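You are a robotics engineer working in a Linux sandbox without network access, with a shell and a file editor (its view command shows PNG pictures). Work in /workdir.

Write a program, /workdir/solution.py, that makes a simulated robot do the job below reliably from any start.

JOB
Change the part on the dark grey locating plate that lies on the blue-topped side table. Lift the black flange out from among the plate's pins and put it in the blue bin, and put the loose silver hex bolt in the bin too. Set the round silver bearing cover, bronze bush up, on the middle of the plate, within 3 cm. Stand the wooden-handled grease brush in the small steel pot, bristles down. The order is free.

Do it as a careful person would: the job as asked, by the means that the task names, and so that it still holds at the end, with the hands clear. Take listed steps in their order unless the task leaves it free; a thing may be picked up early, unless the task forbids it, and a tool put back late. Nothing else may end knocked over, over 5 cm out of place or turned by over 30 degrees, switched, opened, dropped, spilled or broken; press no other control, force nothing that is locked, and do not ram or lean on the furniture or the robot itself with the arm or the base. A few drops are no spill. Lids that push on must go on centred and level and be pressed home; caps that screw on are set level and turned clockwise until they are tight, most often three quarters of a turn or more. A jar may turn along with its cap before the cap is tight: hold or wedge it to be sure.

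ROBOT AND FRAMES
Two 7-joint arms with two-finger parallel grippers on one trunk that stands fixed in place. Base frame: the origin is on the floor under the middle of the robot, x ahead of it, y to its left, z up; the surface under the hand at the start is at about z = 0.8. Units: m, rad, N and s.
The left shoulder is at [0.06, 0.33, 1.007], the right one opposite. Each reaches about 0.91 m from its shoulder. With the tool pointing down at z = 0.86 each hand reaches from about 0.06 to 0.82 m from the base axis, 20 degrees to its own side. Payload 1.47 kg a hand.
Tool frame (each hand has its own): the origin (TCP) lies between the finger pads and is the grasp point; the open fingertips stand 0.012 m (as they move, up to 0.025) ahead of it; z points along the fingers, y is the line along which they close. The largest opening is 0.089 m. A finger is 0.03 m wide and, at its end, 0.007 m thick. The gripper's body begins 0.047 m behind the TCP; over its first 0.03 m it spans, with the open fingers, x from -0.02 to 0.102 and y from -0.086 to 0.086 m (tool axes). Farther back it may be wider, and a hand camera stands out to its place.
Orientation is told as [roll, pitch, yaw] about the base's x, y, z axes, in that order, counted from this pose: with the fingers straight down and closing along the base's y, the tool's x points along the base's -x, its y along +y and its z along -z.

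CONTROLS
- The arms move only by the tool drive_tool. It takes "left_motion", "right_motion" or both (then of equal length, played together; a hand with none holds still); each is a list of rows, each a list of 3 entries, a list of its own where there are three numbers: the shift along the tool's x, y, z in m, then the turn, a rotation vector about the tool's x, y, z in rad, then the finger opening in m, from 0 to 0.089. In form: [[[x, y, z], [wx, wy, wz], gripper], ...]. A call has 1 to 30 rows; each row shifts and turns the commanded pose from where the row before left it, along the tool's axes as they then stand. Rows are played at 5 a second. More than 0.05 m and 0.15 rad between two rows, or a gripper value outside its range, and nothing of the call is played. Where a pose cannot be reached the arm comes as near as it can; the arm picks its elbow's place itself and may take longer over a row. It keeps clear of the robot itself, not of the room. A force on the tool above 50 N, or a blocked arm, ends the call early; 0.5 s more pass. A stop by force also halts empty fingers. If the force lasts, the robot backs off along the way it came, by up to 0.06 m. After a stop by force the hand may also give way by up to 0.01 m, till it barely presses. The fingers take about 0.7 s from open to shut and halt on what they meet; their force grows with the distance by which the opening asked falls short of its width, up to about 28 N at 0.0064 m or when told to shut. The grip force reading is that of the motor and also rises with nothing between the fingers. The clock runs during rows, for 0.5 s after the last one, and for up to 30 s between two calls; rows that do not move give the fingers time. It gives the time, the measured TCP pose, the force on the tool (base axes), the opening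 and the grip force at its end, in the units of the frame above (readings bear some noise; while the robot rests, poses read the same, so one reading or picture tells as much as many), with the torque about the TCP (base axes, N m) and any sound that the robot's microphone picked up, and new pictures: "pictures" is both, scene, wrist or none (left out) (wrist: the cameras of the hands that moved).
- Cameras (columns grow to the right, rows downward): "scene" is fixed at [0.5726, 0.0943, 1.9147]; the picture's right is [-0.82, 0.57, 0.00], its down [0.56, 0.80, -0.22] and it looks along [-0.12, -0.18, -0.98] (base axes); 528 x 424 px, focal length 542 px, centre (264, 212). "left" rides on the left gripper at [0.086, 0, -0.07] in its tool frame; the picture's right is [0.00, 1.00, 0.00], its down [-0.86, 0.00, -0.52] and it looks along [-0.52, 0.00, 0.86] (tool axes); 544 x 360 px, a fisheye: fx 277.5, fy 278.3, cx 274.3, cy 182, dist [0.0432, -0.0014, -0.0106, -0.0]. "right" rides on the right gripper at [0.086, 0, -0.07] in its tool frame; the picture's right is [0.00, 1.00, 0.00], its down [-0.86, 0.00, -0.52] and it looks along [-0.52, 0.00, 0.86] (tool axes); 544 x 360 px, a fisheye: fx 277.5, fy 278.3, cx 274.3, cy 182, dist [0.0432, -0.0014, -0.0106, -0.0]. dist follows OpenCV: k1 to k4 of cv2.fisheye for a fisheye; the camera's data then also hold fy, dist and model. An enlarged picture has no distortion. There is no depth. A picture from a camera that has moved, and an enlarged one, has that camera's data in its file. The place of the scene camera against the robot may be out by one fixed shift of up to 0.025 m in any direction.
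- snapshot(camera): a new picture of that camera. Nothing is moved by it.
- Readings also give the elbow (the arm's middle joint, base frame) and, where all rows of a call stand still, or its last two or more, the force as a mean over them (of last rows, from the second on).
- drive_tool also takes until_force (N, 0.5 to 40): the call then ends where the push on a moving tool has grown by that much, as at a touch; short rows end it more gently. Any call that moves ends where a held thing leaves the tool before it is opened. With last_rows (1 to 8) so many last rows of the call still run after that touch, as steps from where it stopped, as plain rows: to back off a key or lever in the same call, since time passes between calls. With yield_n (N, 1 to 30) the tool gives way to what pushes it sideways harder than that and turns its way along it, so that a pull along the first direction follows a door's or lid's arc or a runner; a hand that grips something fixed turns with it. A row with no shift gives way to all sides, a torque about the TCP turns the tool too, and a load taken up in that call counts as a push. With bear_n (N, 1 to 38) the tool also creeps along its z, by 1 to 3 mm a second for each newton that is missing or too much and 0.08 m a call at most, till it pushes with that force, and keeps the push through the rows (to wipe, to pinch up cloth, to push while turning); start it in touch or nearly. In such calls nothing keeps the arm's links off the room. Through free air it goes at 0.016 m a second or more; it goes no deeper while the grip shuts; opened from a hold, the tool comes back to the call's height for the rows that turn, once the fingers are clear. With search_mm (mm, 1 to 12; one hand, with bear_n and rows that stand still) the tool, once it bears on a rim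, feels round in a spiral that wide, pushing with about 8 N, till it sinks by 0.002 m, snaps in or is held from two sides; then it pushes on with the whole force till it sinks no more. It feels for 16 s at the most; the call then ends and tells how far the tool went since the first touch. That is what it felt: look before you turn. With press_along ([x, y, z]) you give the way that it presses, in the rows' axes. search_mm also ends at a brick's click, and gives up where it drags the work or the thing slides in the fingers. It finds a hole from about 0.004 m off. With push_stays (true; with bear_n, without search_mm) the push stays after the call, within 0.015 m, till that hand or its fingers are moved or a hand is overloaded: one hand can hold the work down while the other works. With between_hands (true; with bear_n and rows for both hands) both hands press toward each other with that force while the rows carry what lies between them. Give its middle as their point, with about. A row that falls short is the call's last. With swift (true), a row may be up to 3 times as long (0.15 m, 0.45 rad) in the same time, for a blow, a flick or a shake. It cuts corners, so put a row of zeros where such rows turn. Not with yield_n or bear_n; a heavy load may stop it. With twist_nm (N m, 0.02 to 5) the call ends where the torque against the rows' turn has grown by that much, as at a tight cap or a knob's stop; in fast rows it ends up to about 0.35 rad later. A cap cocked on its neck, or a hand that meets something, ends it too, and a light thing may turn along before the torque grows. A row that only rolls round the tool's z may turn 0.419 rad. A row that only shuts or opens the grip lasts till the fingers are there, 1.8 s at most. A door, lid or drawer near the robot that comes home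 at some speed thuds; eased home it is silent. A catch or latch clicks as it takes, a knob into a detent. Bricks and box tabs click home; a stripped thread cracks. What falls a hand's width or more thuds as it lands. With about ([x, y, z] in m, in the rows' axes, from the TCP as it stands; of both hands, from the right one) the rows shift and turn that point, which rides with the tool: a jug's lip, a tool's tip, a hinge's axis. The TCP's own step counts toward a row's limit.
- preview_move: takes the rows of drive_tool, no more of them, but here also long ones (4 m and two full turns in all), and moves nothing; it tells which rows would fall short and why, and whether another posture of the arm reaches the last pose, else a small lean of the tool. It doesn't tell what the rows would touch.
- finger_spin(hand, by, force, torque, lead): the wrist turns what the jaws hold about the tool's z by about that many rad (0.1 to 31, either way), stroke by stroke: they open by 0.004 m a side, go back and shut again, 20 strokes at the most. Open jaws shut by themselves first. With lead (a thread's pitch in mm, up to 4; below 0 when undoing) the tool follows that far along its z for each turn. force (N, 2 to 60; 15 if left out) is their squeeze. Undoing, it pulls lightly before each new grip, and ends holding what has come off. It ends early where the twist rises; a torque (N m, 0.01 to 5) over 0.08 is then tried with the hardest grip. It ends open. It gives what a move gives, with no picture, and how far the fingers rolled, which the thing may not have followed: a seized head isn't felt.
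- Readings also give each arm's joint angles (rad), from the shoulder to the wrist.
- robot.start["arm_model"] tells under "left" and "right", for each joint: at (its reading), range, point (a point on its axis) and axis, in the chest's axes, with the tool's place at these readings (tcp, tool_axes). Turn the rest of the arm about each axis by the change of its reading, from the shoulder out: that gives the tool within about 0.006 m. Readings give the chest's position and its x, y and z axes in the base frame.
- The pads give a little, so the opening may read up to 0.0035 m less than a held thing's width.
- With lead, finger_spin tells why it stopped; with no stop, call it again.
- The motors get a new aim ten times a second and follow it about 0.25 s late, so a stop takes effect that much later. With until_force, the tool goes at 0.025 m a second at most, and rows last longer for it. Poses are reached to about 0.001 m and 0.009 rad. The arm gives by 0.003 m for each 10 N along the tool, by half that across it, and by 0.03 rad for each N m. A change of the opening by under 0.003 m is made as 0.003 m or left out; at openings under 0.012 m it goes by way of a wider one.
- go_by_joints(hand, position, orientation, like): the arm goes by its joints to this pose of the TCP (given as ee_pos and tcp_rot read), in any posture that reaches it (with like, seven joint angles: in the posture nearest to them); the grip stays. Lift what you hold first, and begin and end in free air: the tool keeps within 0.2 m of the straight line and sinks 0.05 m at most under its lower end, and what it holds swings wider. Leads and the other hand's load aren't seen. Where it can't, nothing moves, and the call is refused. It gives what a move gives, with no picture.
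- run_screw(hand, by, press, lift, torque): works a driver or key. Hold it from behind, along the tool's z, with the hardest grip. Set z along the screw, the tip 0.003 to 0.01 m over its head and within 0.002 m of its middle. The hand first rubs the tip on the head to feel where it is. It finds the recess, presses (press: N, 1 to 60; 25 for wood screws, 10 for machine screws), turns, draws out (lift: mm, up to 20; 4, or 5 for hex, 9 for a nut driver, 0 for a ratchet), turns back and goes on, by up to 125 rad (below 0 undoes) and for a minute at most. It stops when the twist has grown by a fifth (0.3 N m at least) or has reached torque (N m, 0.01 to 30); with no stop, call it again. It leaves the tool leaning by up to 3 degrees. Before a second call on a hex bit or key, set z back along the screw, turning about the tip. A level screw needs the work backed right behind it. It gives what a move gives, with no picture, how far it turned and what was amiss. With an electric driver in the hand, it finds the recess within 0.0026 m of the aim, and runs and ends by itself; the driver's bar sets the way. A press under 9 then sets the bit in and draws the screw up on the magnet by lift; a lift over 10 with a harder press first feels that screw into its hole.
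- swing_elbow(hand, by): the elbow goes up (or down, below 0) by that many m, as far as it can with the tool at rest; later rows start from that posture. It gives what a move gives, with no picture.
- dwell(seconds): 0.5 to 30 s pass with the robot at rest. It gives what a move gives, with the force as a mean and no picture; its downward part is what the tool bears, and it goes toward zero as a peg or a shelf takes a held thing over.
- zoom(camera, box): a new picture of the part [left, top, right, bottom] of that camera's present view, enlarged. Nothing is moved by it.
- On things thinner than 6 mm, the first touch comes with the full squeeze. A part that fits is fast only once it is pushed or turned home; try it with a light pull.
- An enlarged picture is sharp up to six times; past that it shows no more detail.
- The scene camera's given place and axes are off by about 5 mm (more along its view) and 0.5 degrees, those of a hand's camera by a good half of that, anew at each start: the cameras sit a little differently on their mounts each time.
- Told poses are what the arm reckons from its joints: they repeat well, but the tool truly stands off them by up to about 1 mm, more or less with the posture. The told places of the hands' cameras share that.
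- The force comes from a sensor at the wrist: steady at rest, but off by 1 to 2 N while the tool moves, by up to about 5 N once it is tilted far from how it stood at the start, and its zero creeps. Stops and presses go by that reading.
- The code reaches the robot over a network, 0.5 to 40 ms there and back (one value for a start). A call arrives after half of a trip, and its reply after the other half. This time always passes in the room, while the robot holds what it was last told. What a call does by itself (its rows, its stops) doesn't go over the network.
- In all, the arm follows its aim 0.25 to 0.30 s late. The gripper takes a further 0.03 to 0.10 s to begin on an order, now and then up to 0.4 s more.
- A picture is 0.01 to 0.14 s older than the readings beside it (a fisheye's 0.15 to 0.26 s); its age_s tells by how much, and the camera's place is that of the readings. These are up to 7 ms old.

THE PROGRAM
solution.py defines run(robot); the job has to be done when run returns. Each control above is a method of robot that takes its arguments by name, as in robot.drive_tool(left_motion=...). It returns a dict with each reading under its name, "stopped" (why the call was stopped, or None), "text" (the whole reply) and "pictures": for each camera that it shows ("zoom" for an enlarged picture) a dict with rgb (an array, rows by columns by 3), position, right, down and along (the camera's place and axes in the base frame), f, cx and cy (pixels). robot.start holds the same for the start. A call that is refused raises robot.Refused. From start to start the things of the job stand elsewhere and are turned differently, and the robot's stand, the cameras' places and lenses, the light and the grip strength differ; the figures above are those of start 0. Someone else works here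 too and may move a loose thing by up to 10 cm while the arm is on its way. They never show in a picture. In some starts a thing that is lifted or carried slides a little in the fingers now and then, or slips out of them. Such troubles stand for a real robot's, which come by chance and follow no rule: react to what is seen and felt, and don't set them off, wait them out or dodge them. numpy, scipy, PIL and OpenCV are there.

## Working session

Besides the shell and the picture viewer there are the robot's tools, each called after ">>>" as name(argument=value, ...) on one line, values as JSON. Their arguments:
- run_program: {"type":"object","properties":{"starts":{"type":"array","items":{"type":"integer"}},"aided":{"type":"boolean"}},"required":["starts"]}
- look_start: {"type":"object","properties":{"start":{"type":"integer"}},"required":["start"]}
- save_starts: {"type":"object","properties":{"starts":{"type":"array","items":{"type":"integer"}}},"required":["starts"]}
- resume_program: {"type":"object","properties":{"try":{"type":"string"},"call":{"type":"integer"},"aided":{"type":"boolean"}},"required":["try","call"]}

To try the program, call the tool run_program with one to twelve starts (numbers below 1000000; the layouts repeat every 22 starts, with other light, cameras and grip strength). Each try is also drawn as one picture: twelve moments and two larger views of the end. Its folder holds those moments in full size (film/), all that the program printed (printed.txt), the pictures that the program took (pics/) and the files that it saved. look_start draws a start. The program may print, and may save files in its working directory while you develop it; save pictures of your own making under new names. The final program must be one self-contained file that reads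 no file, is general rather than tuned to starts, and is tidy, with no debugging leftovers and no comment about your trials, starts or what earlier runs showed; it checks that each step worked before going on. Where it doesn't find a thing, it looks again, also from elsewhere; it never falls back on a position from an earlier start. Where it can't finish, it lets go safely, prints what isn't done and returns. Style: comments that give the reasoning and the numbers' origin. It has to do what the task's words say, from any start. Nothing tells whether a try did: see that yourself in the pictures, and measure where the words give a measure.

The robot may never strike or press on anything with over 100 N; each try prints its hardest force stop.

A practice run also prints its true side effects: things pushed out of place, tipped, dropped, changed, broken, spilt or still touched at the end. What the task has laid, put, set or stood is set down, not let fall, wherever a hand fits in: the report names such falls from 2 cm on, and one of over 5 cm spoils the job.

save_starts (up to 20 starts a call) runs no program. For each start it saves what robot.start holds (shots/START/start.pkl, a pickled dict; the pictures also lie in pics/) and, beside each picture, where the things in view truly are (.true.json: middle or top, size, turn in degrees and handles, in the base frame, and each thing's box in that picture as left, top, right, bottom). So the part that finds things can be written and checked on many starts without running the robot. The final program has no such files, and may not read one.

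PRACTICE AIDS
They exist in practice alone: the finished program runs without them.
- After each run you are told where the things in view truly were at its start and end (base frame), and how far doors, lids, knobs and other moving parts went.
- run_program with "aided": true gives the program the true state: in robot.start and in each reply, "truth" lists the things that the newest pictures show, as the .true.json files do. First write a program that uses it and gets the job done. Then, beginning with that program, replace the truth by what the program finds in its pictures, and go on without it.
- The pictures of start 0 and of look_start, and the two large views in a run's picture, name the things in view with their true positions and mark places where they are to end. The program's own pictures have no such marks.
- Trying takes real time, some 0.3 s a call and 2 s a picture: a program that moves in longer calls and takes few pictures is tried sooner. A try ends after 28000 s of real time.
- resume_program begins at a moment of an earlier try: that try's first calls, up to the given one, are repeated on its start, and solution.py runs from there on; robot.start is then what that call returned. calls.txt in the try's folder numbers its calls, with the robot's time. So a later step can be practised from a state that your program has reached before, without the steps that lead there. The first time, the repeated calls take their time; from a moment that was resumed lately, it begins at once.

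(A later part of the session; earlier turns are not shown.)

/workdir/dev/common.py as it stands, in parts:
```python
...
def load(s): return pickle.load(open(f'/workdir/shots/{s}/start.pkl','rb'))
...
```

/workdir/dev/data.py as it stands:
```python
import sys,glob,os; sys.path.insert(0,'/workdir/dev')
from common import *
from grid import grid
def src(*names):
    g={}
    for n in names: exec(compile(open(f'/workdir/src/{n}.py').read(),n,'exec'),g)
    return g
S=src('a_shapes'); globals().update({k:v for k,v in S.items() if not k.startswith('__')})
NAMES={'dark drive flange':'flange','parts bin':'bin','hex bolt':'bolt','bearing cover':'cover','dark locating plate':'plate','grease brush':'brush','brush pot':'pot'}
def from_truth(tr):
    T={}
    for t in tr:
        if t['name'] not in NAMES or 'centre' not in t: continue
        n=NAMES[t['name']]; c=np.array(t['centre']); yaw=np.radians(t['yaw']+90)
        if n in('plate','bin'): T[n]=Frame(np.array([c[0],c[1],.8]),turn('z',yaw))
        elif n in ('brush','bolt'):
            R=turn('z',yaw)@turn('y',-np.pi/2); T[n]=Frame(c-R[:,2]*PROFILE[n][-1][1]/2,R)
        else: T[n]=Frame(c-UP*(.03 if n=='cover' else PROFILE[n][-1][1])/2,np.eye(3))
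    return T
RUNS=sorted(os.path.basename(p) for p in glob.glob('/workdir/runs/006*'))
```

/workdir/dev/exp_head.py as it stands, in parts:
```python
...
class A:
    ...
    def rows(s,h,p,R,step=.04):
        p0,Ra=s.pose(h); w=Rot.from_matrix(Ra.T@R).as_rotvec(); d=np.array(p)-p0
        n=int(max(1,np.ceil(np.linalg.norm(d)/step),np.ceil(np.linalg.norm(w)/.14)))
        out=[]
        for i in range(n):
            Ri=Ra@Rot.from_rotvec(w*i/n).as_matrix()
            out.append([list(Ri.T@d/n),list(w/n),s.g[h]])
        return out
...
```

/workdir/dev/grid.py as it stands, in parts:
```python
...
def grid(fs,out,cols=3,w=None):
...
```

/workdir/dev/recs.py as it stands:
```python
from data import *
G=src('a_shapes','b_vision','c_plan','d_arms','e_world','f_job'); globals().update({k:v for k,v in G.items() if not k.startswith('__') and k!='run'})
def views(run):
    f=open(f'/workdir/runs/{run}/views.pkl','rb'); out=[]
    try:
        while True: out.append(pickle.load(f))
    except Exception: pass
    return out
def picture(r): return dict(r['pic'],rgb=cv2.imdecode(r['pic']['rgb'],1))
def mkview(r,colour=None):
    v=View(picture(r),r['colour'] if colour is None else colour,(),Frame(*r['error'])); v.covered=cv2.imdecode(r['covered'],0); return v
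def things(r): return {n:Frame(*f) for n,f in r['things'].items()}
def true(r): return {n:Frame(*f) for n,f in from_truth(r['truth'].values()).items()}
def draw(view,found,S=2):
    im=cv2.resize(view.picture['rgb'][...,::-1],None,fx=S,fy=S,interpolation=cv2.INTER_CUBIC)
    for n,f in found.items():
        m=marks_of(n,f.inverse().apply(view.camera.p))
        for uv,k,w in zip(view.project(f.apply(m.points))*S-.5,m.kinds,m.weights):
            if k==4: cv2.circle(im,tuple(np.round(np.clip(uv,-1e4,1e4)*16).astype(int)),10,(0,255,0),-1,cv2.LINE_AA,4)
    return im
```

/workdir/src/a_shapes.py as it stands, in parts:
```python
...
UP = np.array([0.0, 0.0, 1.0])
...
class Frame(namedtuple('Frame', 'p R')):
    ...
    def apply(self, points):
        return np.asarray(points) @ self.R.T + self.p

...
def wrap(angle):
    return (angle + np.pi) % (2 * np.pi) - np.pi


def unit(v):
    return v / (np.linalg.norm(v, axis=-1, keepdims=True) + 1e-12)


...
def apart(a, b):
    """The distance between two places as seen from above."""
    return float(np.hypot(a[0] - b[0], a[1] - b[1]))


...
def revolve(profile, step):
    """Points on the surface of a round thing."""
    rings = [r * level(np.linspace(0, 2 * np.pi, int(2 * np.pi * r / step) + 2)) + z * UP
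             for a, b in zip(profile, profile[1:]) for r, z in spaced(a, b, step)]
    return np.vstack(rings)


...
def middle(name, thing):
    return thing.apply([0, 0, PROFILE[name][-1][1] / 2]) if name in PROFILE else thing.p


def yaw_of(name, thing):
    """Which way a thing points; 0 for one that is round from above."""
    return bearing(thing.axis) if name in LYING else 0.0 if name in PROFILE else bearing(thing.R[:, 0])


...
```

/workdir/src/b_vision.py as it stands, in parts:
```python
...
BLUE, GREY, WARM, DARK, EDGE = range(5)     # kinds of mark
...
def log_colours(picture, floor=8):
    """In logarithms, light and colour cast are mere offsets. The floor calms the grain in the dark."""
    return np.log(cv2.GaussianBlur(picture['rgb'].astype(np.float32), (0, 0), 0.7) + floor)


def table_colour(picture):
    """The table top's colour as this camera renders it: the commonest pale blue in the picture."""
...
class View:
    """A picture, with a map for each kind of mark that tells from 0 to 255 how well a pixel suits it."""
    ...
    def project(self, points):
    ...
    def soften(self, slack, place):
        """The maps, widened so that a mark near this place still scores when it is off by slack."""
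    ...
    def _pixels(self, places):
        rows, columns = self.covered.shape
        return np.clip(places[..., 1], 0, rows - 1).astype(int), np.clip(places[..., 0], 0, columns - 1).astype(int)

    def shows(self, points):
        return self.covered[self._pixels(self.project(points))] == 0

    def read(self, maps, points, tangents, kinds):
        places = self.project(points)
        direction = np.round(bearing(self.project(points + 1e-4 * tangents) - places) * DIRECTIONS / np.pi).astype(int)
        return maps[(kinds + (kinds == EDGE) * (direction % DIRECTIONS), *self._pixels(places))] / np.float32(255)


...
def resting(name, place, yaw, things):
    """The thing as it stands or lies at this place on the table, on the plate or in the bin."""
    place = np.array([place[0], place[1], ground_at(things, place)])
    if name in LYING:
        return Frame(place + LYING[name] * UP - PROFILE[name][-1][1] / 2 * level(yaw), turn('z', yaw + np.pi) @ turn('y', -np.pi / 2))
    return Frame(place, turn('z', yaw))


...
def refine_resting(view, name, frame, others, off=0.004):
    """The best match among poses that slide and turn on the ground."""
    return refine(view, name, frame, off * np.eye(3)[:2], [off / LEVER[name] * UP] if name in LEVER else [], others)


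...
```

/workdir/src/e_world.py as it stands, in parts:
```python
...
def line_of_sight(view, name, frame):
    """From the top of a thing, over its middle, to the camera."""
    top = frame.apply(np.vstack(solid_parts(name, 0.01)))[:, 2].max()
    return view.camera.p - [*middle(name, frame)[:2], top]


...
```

View /workdir/view/g.png

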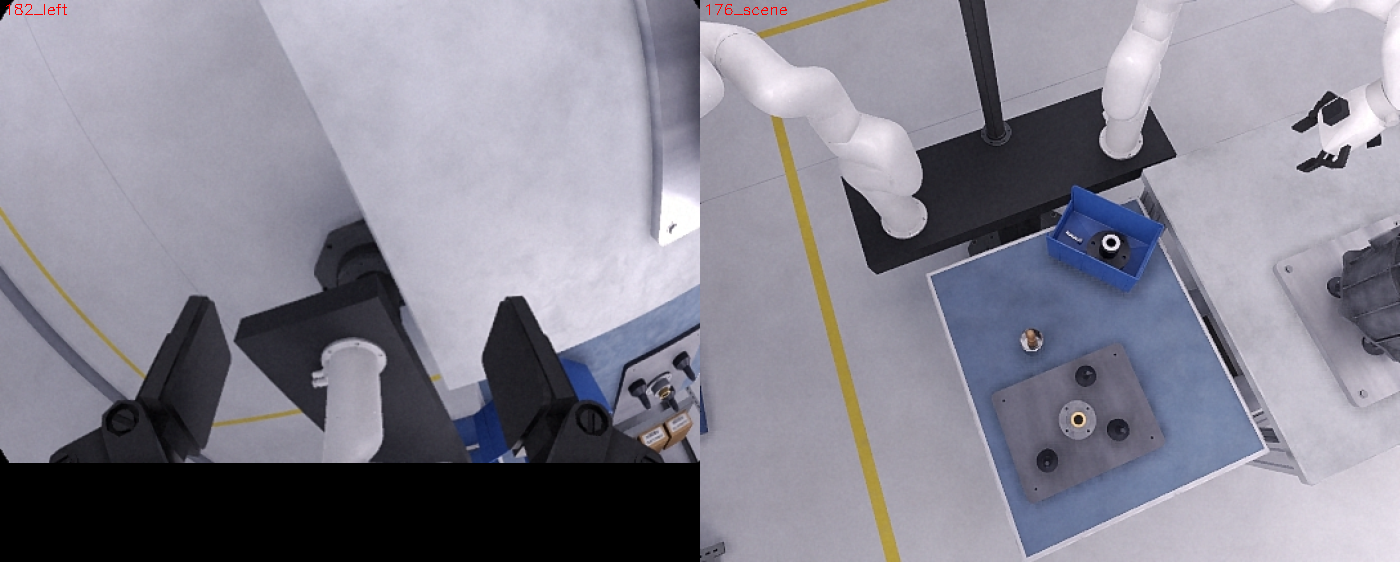

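```bash
cd /workdir/dev && python - <<'E'
from recs import *
c=pic('/workdir/runs/010_start27/pics/176_scene'); k=528/700
for z in (.95,1.05,1.15):
    P=[onz(c,(u-700)*k,v*k,z) for u,v in ((1340,280),(1350,255),(1398,225),(1370,335))]
    print(z,[(p[:2].round(2).tolist(),round(apart(p,[.06,.33]),2)) for p in P])
def tc2(p,pct):
    v=View(p,np.zeros(3,np.float32)); g=np.mgrid[.3:.9:.005,-.2:.25:.005].reshape(2,-1).T; P=np.c_[g,np.full(len(g),.8)]
    P=P[v.shows(P)]; logs=log_colours(p)[v._pixels(v.project(P))]; b=logs[:,2]-logs[:,0]
    lit=(logs[:,1]>np.log(60)); guess=np.percentile(b[lit],pct)
    for s in (.08,.06,.06):
        m=lit&(np.abs(b-guess)<s); guess=np.median(b[m])
    return np.median(logs[m],0),[(b[lit]<guess+d).mean() for d in(-.08,.08)]
R={c:[] for c in('scene','left','right')}
for d in sorted(glob.glob('/workdir/shots/*'))+sorted(glob.glob('/workdir/runs/009_start4*')):
    for c in R:
        p=pic(d+'/pics/000_'+c); a=table_colour(p); b,q=tc2(p,68); R[c].append(q)
        if np.abs(a-b).max()>.05: print(d[-8:],c,np.exp(a).round(),np.exp(b).round(),np.round(q,2))
for c in R: print(c,np.percentile(R[c],[0,50,100],axis=0).round(2).T.tolist())
E
```

```text
0.95 [([0.67, 0.51], 0.64), ([0.63, 0.57], 0.62), ([0.61, 0.71], 0.66), ([0.8, 0.5], 0.76)]
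1.05 [([0.67, 0.44], 0.62), ([0.64, 0.48], 0.6), ([0.62, 0.61], 0.62), ([0.79, 0.43], 0.73)]
1.15 [([0.68, 0.36], 0.62), ([0.64, 0.4], 0.59), ([0.63, 0.51], 0.6), ([0.78, 0.36], 0.72)]
shots/10 scene [109. 129. 171.] [100. 119. 160.] [0.39 0.85]
shots/15 left [ 98. 113. 143.] [106. 121. 152.] [0.3  0.85]
shots/32 scene [ 94. 107. 140.] [ 89. 101. 133.] [0.37 0.87]
shots/33 scene [ 96. 110. 138.] [ 90. 104. 131.] [0.33 0.86]
shots/38 scene [126. 150. 190.] [117. 140. 181.] [0.35 0.86]
shots/39 scene [101. 121. 160.] [ 96. 115. 154.] [0.32 0.88]
_start40 scene [120. 138. 177.] [112. 130. 169.] [0.38 0.92]
_start42 scene [105. 122. 157.] [ 99. 114. 150.] [0.36 0.82]
_start43 scene [ 86.  91. 107.] [ 81.  99. 129.] [0.29 0.9 ]
scene [[0.24, 0.33, 0.39], [0.8, 0.87, 0.94]]
left [[0.21, 0.28, 0.34], [0.72, 0.85, 0.92]]
right [[0.27, 0.35, 0.41], [0.74, 0.87, 0.97]]
```

```bash
cd /workdir && grep -vE "follow.*None" runs/009_start42/log.txt | cut -c1-165 | sed -n 8,48p
```

```text
 29  59.6   put True right room 6 h70 t42 [0.675 0.201 0.841]
 30  62.5 stop stopped in row 10 (right hand): the held thing left the tool; the commanded pose is now th [([0.7017, 0.1551, 0.9898], [0.0, -1.0, -0.8], 0.0)]
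 30  62.5 heard thud
 30  62.5 SETBACK in transfer stopped in row 10 (right hand): the held thing left the tool; the commanded pose is now the measured one
 37  73.8 survey pla 2 bin 2 fla 12!! cov 2 pot 2 bru 2 bol 1 missing [] [('flange', [0.729, 0.127, 0.845], 13)]
 38  73.8 PLAN flange  left room 20 h-20 t14 [0.736 0.137 0.854] -> left room 6 h-50 t14 [0.503 0.095 0.857]
 40  83.5 look left flange pla 2 bin 2 fla 9!! cov 2 pot 4 bru 2 bol 1
 42  87.3 look left flange pla 2 bin 2 fla 11!! cov 2 pot 4 bru 2 bol 1
 44  90.6   follow flange False (360, 544, 3)
 48  90.6 SETBACK in transfer the flange is not where it was
 55 100.9 survey pla 2 bin 2 fla 11!! cov 2 pot 2 bru 2 bol 1 missing [] [('flange', [0.729, 0.127, 0.845], 13)]
 56 100.9 PLAN flange  left room 20 h-10 t14 [0.73  0.136 0.854] -> left room 6 h-50 t14 [0.503 0.095 0.857]
 58 110.7 look left flange pla 2 bin 2 fla 8!! cov 2 pot 4 bru 2 bol 1
 60 114.4 look left flange pla 2 bin 2 fla 10!! cov 2 pot 4 bru 2 bol 1
 62 117.7   follow flange False (360, 544, 3)
 66 117.7 SETBACK in transfer the flange is not where it was
 73 128.0 survey pla 2 bin 2 fla 10!! cov 2 pot 2 bru 2 bol 1 missing [] [('flange', [0.729, 0.127, 0.845], 13)]
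 74 128.0 PLAN flange  left room 20 h10 t8 [0.729 0.137 0.854] -> left room 8 h50 t8 [0.495 0.108 0.857]
 76 138.0 look left flange pla 2 bin 2 fla 7 cov 2 pot 2 bru 2 bol 1
 78 141.6   follow flange False (360, 544, 3)
 82 141.6 SETBACK in transfer the flange is not where it was
 85 146.8 stop stopped (left hand): the force on the tool passed its limit at 50 N (the readings are from []
 89 146.8 survey pla 2 bin 2 fla 7 cov 2 pot 2 bru 2 bol 2 missing [] [('flange', [0.729, 0.127, 0.845], 13)]
 90 146.8 PLAN flange  left room 20 h-40 t8 [0.73  0.129 0.854] -> left room 8 h-50 t8 [0.495 0.099 0.857]
 92 155.7 look left flange pla 2 bin 2 fla 10!! cov 2 pot 3 bru 2 bol 2
 94 159.4 look left flange pla 2 bin 2 fla 13!! cov 2 pot 3 bru 2 bol 2
 96 162.7 look left flange pla 2 bin 2 fla 19!! cov 2 pot 3 bru 2 bol 2
 98 165.2 PLAN flange  left room 20 h0 t8 [0.726 0.144 0.854] -> left room 8 h-110 t8 [0.481 0.095 0.857]
100 168.3 look left flange pla 2 bin 2 fla 8!! cov 2 pot 3 bru 2 bol 2
101 168.3 PLAN flange  left room 20 h0 t8 [0.73  0.134 0.854] -> left room 8 h60 t8 [0.486 0.111 0.857]
103 170.2 look left flange pla 2 bin 2 fla 8!! cov 2 pot 3 bru 2 bol 2
105 173.8   follow flange False (360, 544, 3)
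109 173.8 SETBACK in transfer the flange is not where it was
116 180.0 survey pla 2 bin 2 fla 8!! cov 2 pot 2 bru 2 bol 1 missing [] [('flange', [0.729, 0.127, 0.845], 13)]
117 180.0 PLAN flange  left room 20 h30 t14 [0.73  0.137 0.854] -> left room 6 h60 t14 [0.494 0.114 0.857]
119 190.0 look left flange pla 2 bin 2 fla 6 cov 2 pot 2 bru 2 bol 1
121 193.9   follow flange False (360, 544, 3)
125 193.9 SETBACK in transfer the flange is not where it was
132 202.9 survey pla 2 bin 2 fla 6 cov 2 pot 2 bru 2 bol 1 missing [] [('flange', [0.729, 0.127, 0.845], 13)]
133 202.9 PLAN flange  left room 20 h-30 t8 [0.731 0.128 0.854] -> left room 6 h-80 t8 [0.484 0.097 0.857]
135 213.0 look left flange pla 2 bin 2 fla 10!! cov 2 pot 4 bru 2 bol 1
```

```bash
cd /workdir && sed -n 82,91p runs/009_start42/calls.txt; cd dev; python - <<'E'
from recs import *
for r in views('009_start42'):
    if 73<=r['n']<=92: print(r['n'],r['cam'],[r['readings'].get('left_'+k) for k in('ee_pos','tcp_rot','joint angles','force')],r['readings']['stopped'])
E
cd ..; grep -vE "follow.*None" runs/009_start42/log.txt | cut -c1-165 | sed -n 49,78p; echo ...; grep -vE "follow.*None" runs/009_start42/log.txt | cut -c1-175 | tail -42 | grep -v look
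```

```text
82 141.9 s zoom
83 143.8 s drive_tool
84 145.1 s drive_tool
85 146.8 s go_by_joints
86 146.8 s zoom
87 146.8 s zoom
88 146.8 s zoom
89 146.8 s zoom
90 151.5 s preview_move
91 155.7 s drive_tool
73 scene [[0.2523, 0.7593, 1.1202], [-0.002, 0.0, -1.99], [-0.398, -0.014, -0.744, 1.613, -0.01, 1.538, 0.01], [0.3, 0.1, 0.1]] None
76 left [[0.7284, 0.1346, 0.9725], [0.005, 0.14, -2.965], [0.342, 0.757, -0.072, 0.969, -0.01, 1.29, 0.469], [0.4, 0.1, 0.1]] None
78 left [[0.7308, 0.1351, 0.9088], [-0.007, 0.143, -2.967], [0.349, 0.78, -0.075, 1.114, -0.021, 1.126, 0.482], [0.2, 0.0, 0.2]] None
82 scene [[0.7308, 0.1351, 0.9088], [-0.007, 0.143, -2.967], [0.349, 0.78, -0.075, 1.114, -0.021, 1.126, 0.482], [0.2, 0.0, 0.2]] None
89 scene [[0.6186, 0.5726, 1.1062], [-0.01, 0.063, -2.51], [-0.361, 0.492, -0.063, 0.991, 0.005, 1.6, 0.218], [1.6, -0.2, 0.5]] stopped (left hand): the force on the tool passed its limit at 50 N (the readings are from after the stop); the commanded pose is now the measured one
92 left [[0.736, 0.128, 0.972], [-0.002, 0.145, 2.456], [0.15, 0.819, 0.253, 0.888, -0.138, 1.318, -0.349], [0.2, 0.2, 0.2]] None
137 216.8 look left flange pla 2 bin 2 fla 12!! cov 2 pot 4 bru 2 bol 1
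139 220.2 look left flange pla 2 bin 2 fla 12!! cov 2 pot 4 bru 2 bol 1
142 225.4 look left None pla 2 bin 2 cov 2 pot 4 bru 2 bol 1 *fla 1 [0.003 0.    0.013] 0.0465
143 225.4   put False left room 2 h-100 t7 [0.432 0.102 0.848]
145 230.1 look left bin pla 2 bin 1 cov 2 pot 1 bru 2 bol 1 *fla 1 [ 0.003 -0.     0.014] 0.0465
151 236.6 look left bin pla 2 bin 1 cov 2 pot 1 bru 2 bol 1 *fla 0 [ 0.003 -0.     0.014] 0.0465
152 236.6   put False left room 2 h-60 t8 [0.494 0.102 0.849]
155 242.3 look left bin pla 2 bin 2 cov 2 pot 1 bru 1 bol 1 *fla 1 [ 0.003 -0.     0.014] 0.0465
156 242.3   put False left room 2 h40 t8 [0.485 0.102 0.849]
158 247.3 look left bin pla 2 bin 1 cov 2 pot 0 bru 1 bol 1 *fla 1 [0.003 0.    0.014] 0.0465
164 253.9 look left bin pla 2 bin 1 cov 2 pot 0 bru 1 bol 1 *fla 1 [0.003 0.    0.014] 0.0465
164 253.9   put False left room 2 h40 t8 [0.478 0.103 0.849]
165 258.0 stop stopped in row 13 (left hand): the force on the tool changed by as much as was asked; the  [([0.4788, 0.1037, 0.8516], [0.1, -0.1, -11.2], 0.0465)]
170 258.0 look left bin pla 2 bin 1 cov 2 pot 0 bru 1 bol 1 *fla 1 [0.003 0.    0.014] 0.0465
172 262.5 DONE flange
179 270.3 survey pla 2 bin 1 fla 2 cov 2 pot 0 bru 2 bol 1 missing [] []
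180 270.3 PLAN bolt staged left room 10 h262 t-20 [ 0.376 -0.009  0.828] -> left room 20 h-100 t-20 [ 0.42  -0.051  0.829]
182 283.1 look left bolt pla 2 bin 1 fla 2 cov 2 pot 2 bru 2 bol 2
184 288.0 look left bolt pla 2 bin 1 fla 2 cov 2 pot 2 bru 2 bol 6
186 290.3 PLAN bolt staged left room 14 h257 t-20 [ 0.375 -0.014  0.828] -> left room 20 h-100 t-20 [ 0.42  -0.051  0.829]
188 294.5 look left bolt pla 2 bin 1 fla 2 cov 2 pot 3 bru 2 bol 2
190 299.7 look left bolt pla 2 bin 1 fla 2 cov 2 pot 3 bru 2 bol 6
192 301.9 PLAN bolt staged left room 14 h256 t-20 [ 0.375 -0.014  0.828] -> left room 20 h-100 t-20 [ 0.42  -0.051  0.829]
194 306.2 look left bolt pla 2 bin 1 fla 2 cov 2 pot 2 bru 2 bol 2
196 311.4 look left bolt pla 2 bin 1 fla 2 cov 2 pot 2 bru 2 bol 6
198 313.6 PLAN bolt staged left room 14 h257 t-20 [ 0.375 -0.014  0.828] -> left room 20 h-100 t-20 [ 0.42  -0.051  0.829]
200 317.9 look left bolt pla 2 bin 1 fla 2 cov 2 pot 2 bru 2 bol 2
202 323.1 look left bolt pla 2 bin 1 fla 2 cov 2 pot 2 bru 2 bol 6
204 325.3 PLAN bolt staged left room 14 h257 t-20 [ 0.375 -0.013  0.828] -> left room 20 h-100 t-20 [ 0.42  -0.051  0.829]
206 329.5 look left bolt pla 2 bin 1 fla 2 cov 2 pot 2 bru 2 bol 2
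...
454 832.8 PLAN cover  right room 20 h10 t42 [ 0.532 -0.207  0.838] -> right room 14 h50 t42 [ 0.782 -0.048  0.852]
462 851.6 PLAN cover  right room 20 h40 t42 [ 0.505 -0.127  0.838] -> right room 14 h50 t42 [ 0.782 -0.048  0.852]
464 853.9   follow bolt False (360, 544, 3)
470 865.3 stop stopped in row 9 (right hand): the held thing left the tool; the commanded pose is now the [([0.5051, -0.129, 0.9825], [0.3, -0.7, -0.4], 0.0106)]
470 865.3 heard thud
470 865.3 SETBACK in transfer stopped in row 9 (right hand): the held thing left the tool; the commanded pose is now the measured one
472 865.3   put True right room 20 h20 t42 [ 0.57  -0.17   0.838]
479 874.5 survey pla 2 bin 1 fla 2 cov 2 pot 1 bru 2 bol 543!! missing [] []
480 874.5 PLAN cover  right room 20 h30 t42 [ 0.492 -0.134  0.838] -> right room 14 h50 t42 [ 0.782 -0.048  0.852]
490 895.6   put False right room 10 h40 t42 [ 0.782 -0.049  0.85 ]
492 899.3   follow bolt False (360, 544, 3)
494 905.4   put False right room 8 h40 t43 [ 0.782 -0.05   0.849]
495 908.6 stop stopped in row 10 (right hand): the force on the tool changed by as much as was asked; the [([0.7823, -0.05, 0.8529], [0.5, -0.9, -1.9], 0.0515)]
496 908.6   put False right room 10 h40 t44 [ 0.782 -0.05   0.849]
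498 912.8 DONE cover
505 922.5 survey pla 2 bin 1 fla 2 cov 2 pot 1 bru 2 bol 544!! missing [] []
506 922.5 preview left hand would fall short: row 15, 16 (row 15: the arm is stretched; short by 0.018 m and 0.209 rad; another posture of the arm reaches the last pose
507 922.5 preview left hand would fall short: row 14, 15, 16, 17 (row 14: the arm is stretched; short by 0.012 m and 0.14 rad; another posture of the arm reaches the la
508 922.5 PLAN brush  left room 20 h0 t50 [ 0.31  -0.155  0.829] -> left room 20 h-140 t-40 [ 0.523 -0.058  0.939]
517 946.3 stop stopped in row 8 (left hand): the held thing left the tool; the commanded pose is now the  [([0.3097, -0.155, 0.9685], [0.4, 0.0, 0.7], 0.0)]
517 946.3 heard thud
517 946.3 SETBACK in transfer stopped in row 8 (left hand): the held thing left the tool; the commanded pose is now the measured one
518 952.9 heard thud
524 955.3 survey pla 2 bin 1 fla 2 cov 2 pot 1 bol 544!! missing ['brush'] [('brush', [0.204, 0.078, 0.011], 92)]
538 991.4 END cpu 230
```

```bash
cd /workdir && for s in 22 26 38 40; do echo == $s; grep -vE "follow.*None" runs/009_start$s/log.txt | grep -B3 -A1 SETBACK | cut -c1-175; done; cd dev; python - <<'E'
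from recs import *
ims=[]
for d in sorted(glob.glob('/workdir/runs/009*')):
    r=[r for r in views(d.split('/')[-1]) if r['cam']=='scene'][-1]
    if 'pot' not in r['things']: continue
    v=mkview(r); pot=things(r)['pot']; mouth=pot.apply(revolve([(0,.08),(.0228,.08)],.002)); sc=v.read(v.soften(.001,mouth[0]),mouth,UP,WARM).mean()
    u,w=v.project(pot.apply([0,0,.08])).astype(int)
    if not(50<u<1000 and 50<w<790): continue
    im=np.vstack([v.picture['rgb'][w-50:w+50,u-50:u+50,::-1],np.dstack([v.maps[WARM][w-50:w+50,u-50:u+50]]*3)]); im=cv2.resize(im,None,fx=1.4,fy=1.4); cv2.putText(im,'%s %.2f'%(d[-2:],sc),(2,12),0,.45,(0,0,255)); ims.append(im)
grid(ims,'/workdir/view/g.png',11)
E
```

```text
== 22
108 192.3   put True right room 20 h-30 t0 [ 0.41  -0.053  0.826]
109 196.8 stop stopped in row 20 (right hand): the held thing left the tool; the commanded pose is now th [([0.4102, -0.0532, 0.9708], [-0.1, 0.1, 0.0], 0.0215)]
109 196.8 heard thud
109 196.8 SETBACK in transfer stopped in row 20 (right hand): the held thing left the tool; the commanded pose is now the measured one
110 196.8 look right None pla 2 bin 3 fla 1 cov 1 pot 1 bru 0 *bol 29!! [-0.006  0.     0.017] 0.0215
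--
120 212.4 PLAN bolt  left room 20 h257 t-20 [ 0.411 -0.018  0.83 ] -> left room 6 h-180 t-20 [0.346 0.119 0.834]
122 225.6 look left bolt pla 2 bin 3 fla 1 cov 1 pot 1 bru 0 bol 2
124 230.3   follow bolt False (360, 544, 3)
128 230.3 SETBACK in transfer the bolt is not where it was
135 240.7 survey pla 2 bin 3 fla 1 cov 1 pot 1 bru 0 bol 2 missing [] []
--
199 342.7 survey pla 2 bin 5 fla 1 cov 1 pot 1 bru 0 bol 1 missing [] []
200 342.7 PLAN brush  left room 10 h359 t50 [ 0.258 -0.154  0.829] -> left room 20 h0 t-40 [ 0.307 -0.085  0.939]
203 355.2 look left brush pla 2 bin 5 fla 1 cov 1 pot 1 bru 2 bol 1
204 356.7 SETBACK in transfer the pose was not reached
212 367.3 survey pla 2 bin 5 fla 1 cov 1 pot 1 bru 2 bol 1 missing [] []
== 26
115 197.6 look right cover pla 1 bin 1 fla 3 cov 1 pot 1 bru 0 bol 3
117 201.8 look right cover pla 1 bin 1 fla 3 cov 1 pot 2 bru 0 bol 3
118 204.7 stop stopped in row 4 (right hand): the force on the tool changed by as much as was asked; the  [([0.5789, -0.1484, 0.853], [0.3, 0.8, -0.7], 0.0756)]
118 204.7 SETBACK in transfer stopped in row 4 (right hand): the force on the tool changed by as much as was asked; the commanded pose now lies on the row's line, as far along
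125 213.8 survey pla 1 bin 1 fla 3 cov 1 pot 2 bru 0 bol 3 missing [] []
== 38
 46  88.6 PLAN flange  left room 20 h-30 t8 [0.56  0.054 0.854] -> left room 8 h-60 t8 [0.39  0.129 0.857]
 48  98.6 look left flange pla 1 bin 3 fla 1 cov 1 pot 1 bru 1 bol 2
 50 102.3   follow flange False (360, 544, 3)
 54 102.3 SETBACK in transfer the flange is not where it was
 61 112.6 survey pla 1 bin 3 fla 1 cov 0 pot 1 bru 1 bol 2 missing [] []
== 40
 19  37.2 PLAN flange staged right room 14 h50 t42 [ 0.777 -0.003  0.856] -> right room 20 h40 t42 [0.492 0.068 0.842]
 21  47.4 look right flange pla 3 bin 3 fla 2 cov 2 pot 0 bru 2 bol 2
 23  51.0   follow flange False (360, 544, 3)
 27  51.0 SETBACK in transfer the flange is not where it was
 35  61.9 survey pla 1 bin 3 fla 1 cov 2 pot 0 bru 2 bol 2 missing [] []
```

View /workdir/view/g.png

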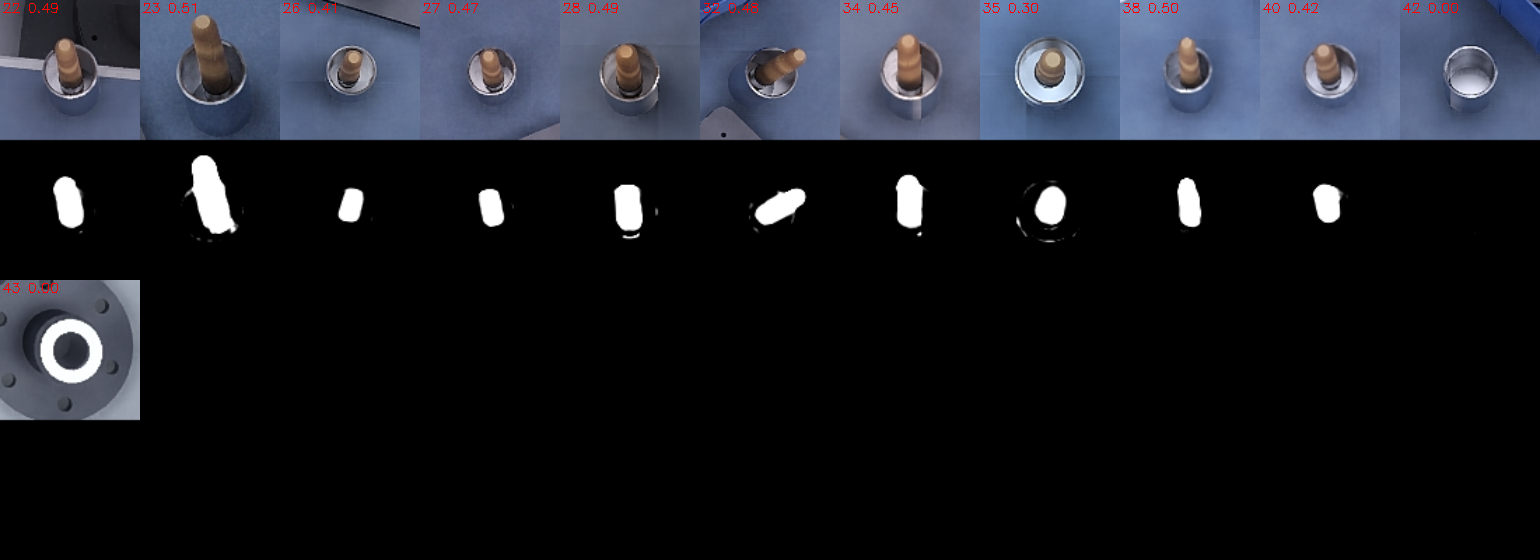

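```bash
cd /workdir/dev && cat > t_bolt.py <<'E'
from recs import *
if not os.path.exists('/tmp/boltrecs.pkl'):
    out=[]
    for d in sorted(glob.glob('/workdir/runs/009*')):
        if d.endswith('43'): continue
        seen=[]
        for r in views(d.split('/')[-1]):
            T=true(r)
            if 'bolt' not in T or 'bolt' not in r['things'] or r['n']<12 or r['truth']['bolt']['centre'][2]>.813: continue
            if apart(middle('bolt',things(r)['bolt']),middle('bolt',T['bolt']))>.012: continue
            v=mkview(r); key=np.r_[v.camera.p,T['bolt'].p]
            if any(np.abs(key-k).max()<.01 for k in seen): continue
            O={n:f for n,f in things(r).items() if n!='bolt'}
            if refine_resting(v,'bolt',things(r)['bolt'],O).seen>.5: out.append(r); seen.append(key); r['run']=d[-2:]
    pickle.dump(out,open('/tmp/boltrecs.pkl','wb'))
R=pickle.load(open('/tmp/boltrecs.pkl','rb')); rows=[]; ims=[]
for r in R:
    v=mkview(r); O={n:f for n,f in things(r).items() if n!='bolt'}; t=true(r)['bolt']; y=yaw_of('bolt',t)
    if np.cos(y-yaw_of('bolt',things(r)['bolt']))<0: y+=np.pi
    t=resting('bolt',middle('bolt',t),y,O); m=refine_resting(v,'bolt',t,O); s=line_of_sight(v,'bolt',t)
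    rows.append((r['cam']=='scene',unit(s)[2],np.linalg.norm(s),m.fit,apart(middle('bolt',m.frame),middle('bolt',t))*1000,np.degrees(abs(wrap(yaw_of('bolt',m.frame)-y)))))
    if m.fit<.5 or rows[-1][4]>4.5 and r['cam']!='scene':
        u,w=(v.project(middle('bolt',t))*2).astype(int); im=np.pad(draw(v,{'bolt':m.frame}),((110,110),(110,110),(0,0)))[w:w+220,u:u+220].copy(); cv2.putText(im,'%s %d f%.2f e%.0f'%(r['run'],r['n'],m.fit,rows[-1][4]),(2,12),0,.45,(0,0,255)); ims.append(im)
A=np.array(rows)
for nm,k in (('scene',A[:,0]==1),*[('%.1f near%d'%(a,nr),(A[:,0]==0)&(A[:,1]>=a)&(A[:,1]<b)&((A[:,2]<.2)==nr)) for a,b in((0,.57),(.57,.8),(.8,1.1)) for nr in(0,1)]):
    if k.any(): print(nm,k.sum(),'fit',np.percentile(A[k,3],[0,10,50]).round(2),'err',np.percentile(A[k,4],[50,90,100]).round(1),'yaw',np.percentile(A[k,5],[50,90,100]).round(1))
print(len(ims)); ims and grid(ims[:18],'/workdir/view/g.png',6)
E
python t_bolt.py
```

```text
scene 22 fit [0.56 0.71 0.77] err [1.5 3.1 3.6] yaw [ 7.8 10.2 12.6]
0.0 near0 1 fit [0.14 0.14 0.14] err [6.5 6.5 6.5] yaw [2.6 2.6 2.6]
0.0 near1 2 fit [0.68 0.68 0.69] err [2.4 3.5 3.8] yaw [2.2 2.9 3.1]
0.6 near0 18 fit [0.29 0.33 0.72] err [2.  3.6 9.6] yaw [ 6.7 12.1 21.9]
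0.6 near1 20 fit [0.33 0.55 0.74] err [1.6 6.6 9.1] yaw [ 7.6 11.9 14.7]
0.8 near0 34 fit [0.15 0.46 0.8 ] err [ 1.2  6.5 16.1] yaw [ 7.4 12.5 26.6]
0.8 near1 10 fit [0.78 0.79 0.81] err [1.  1.5 1.8] yaw [7.3 8.1 8.9]
15
```

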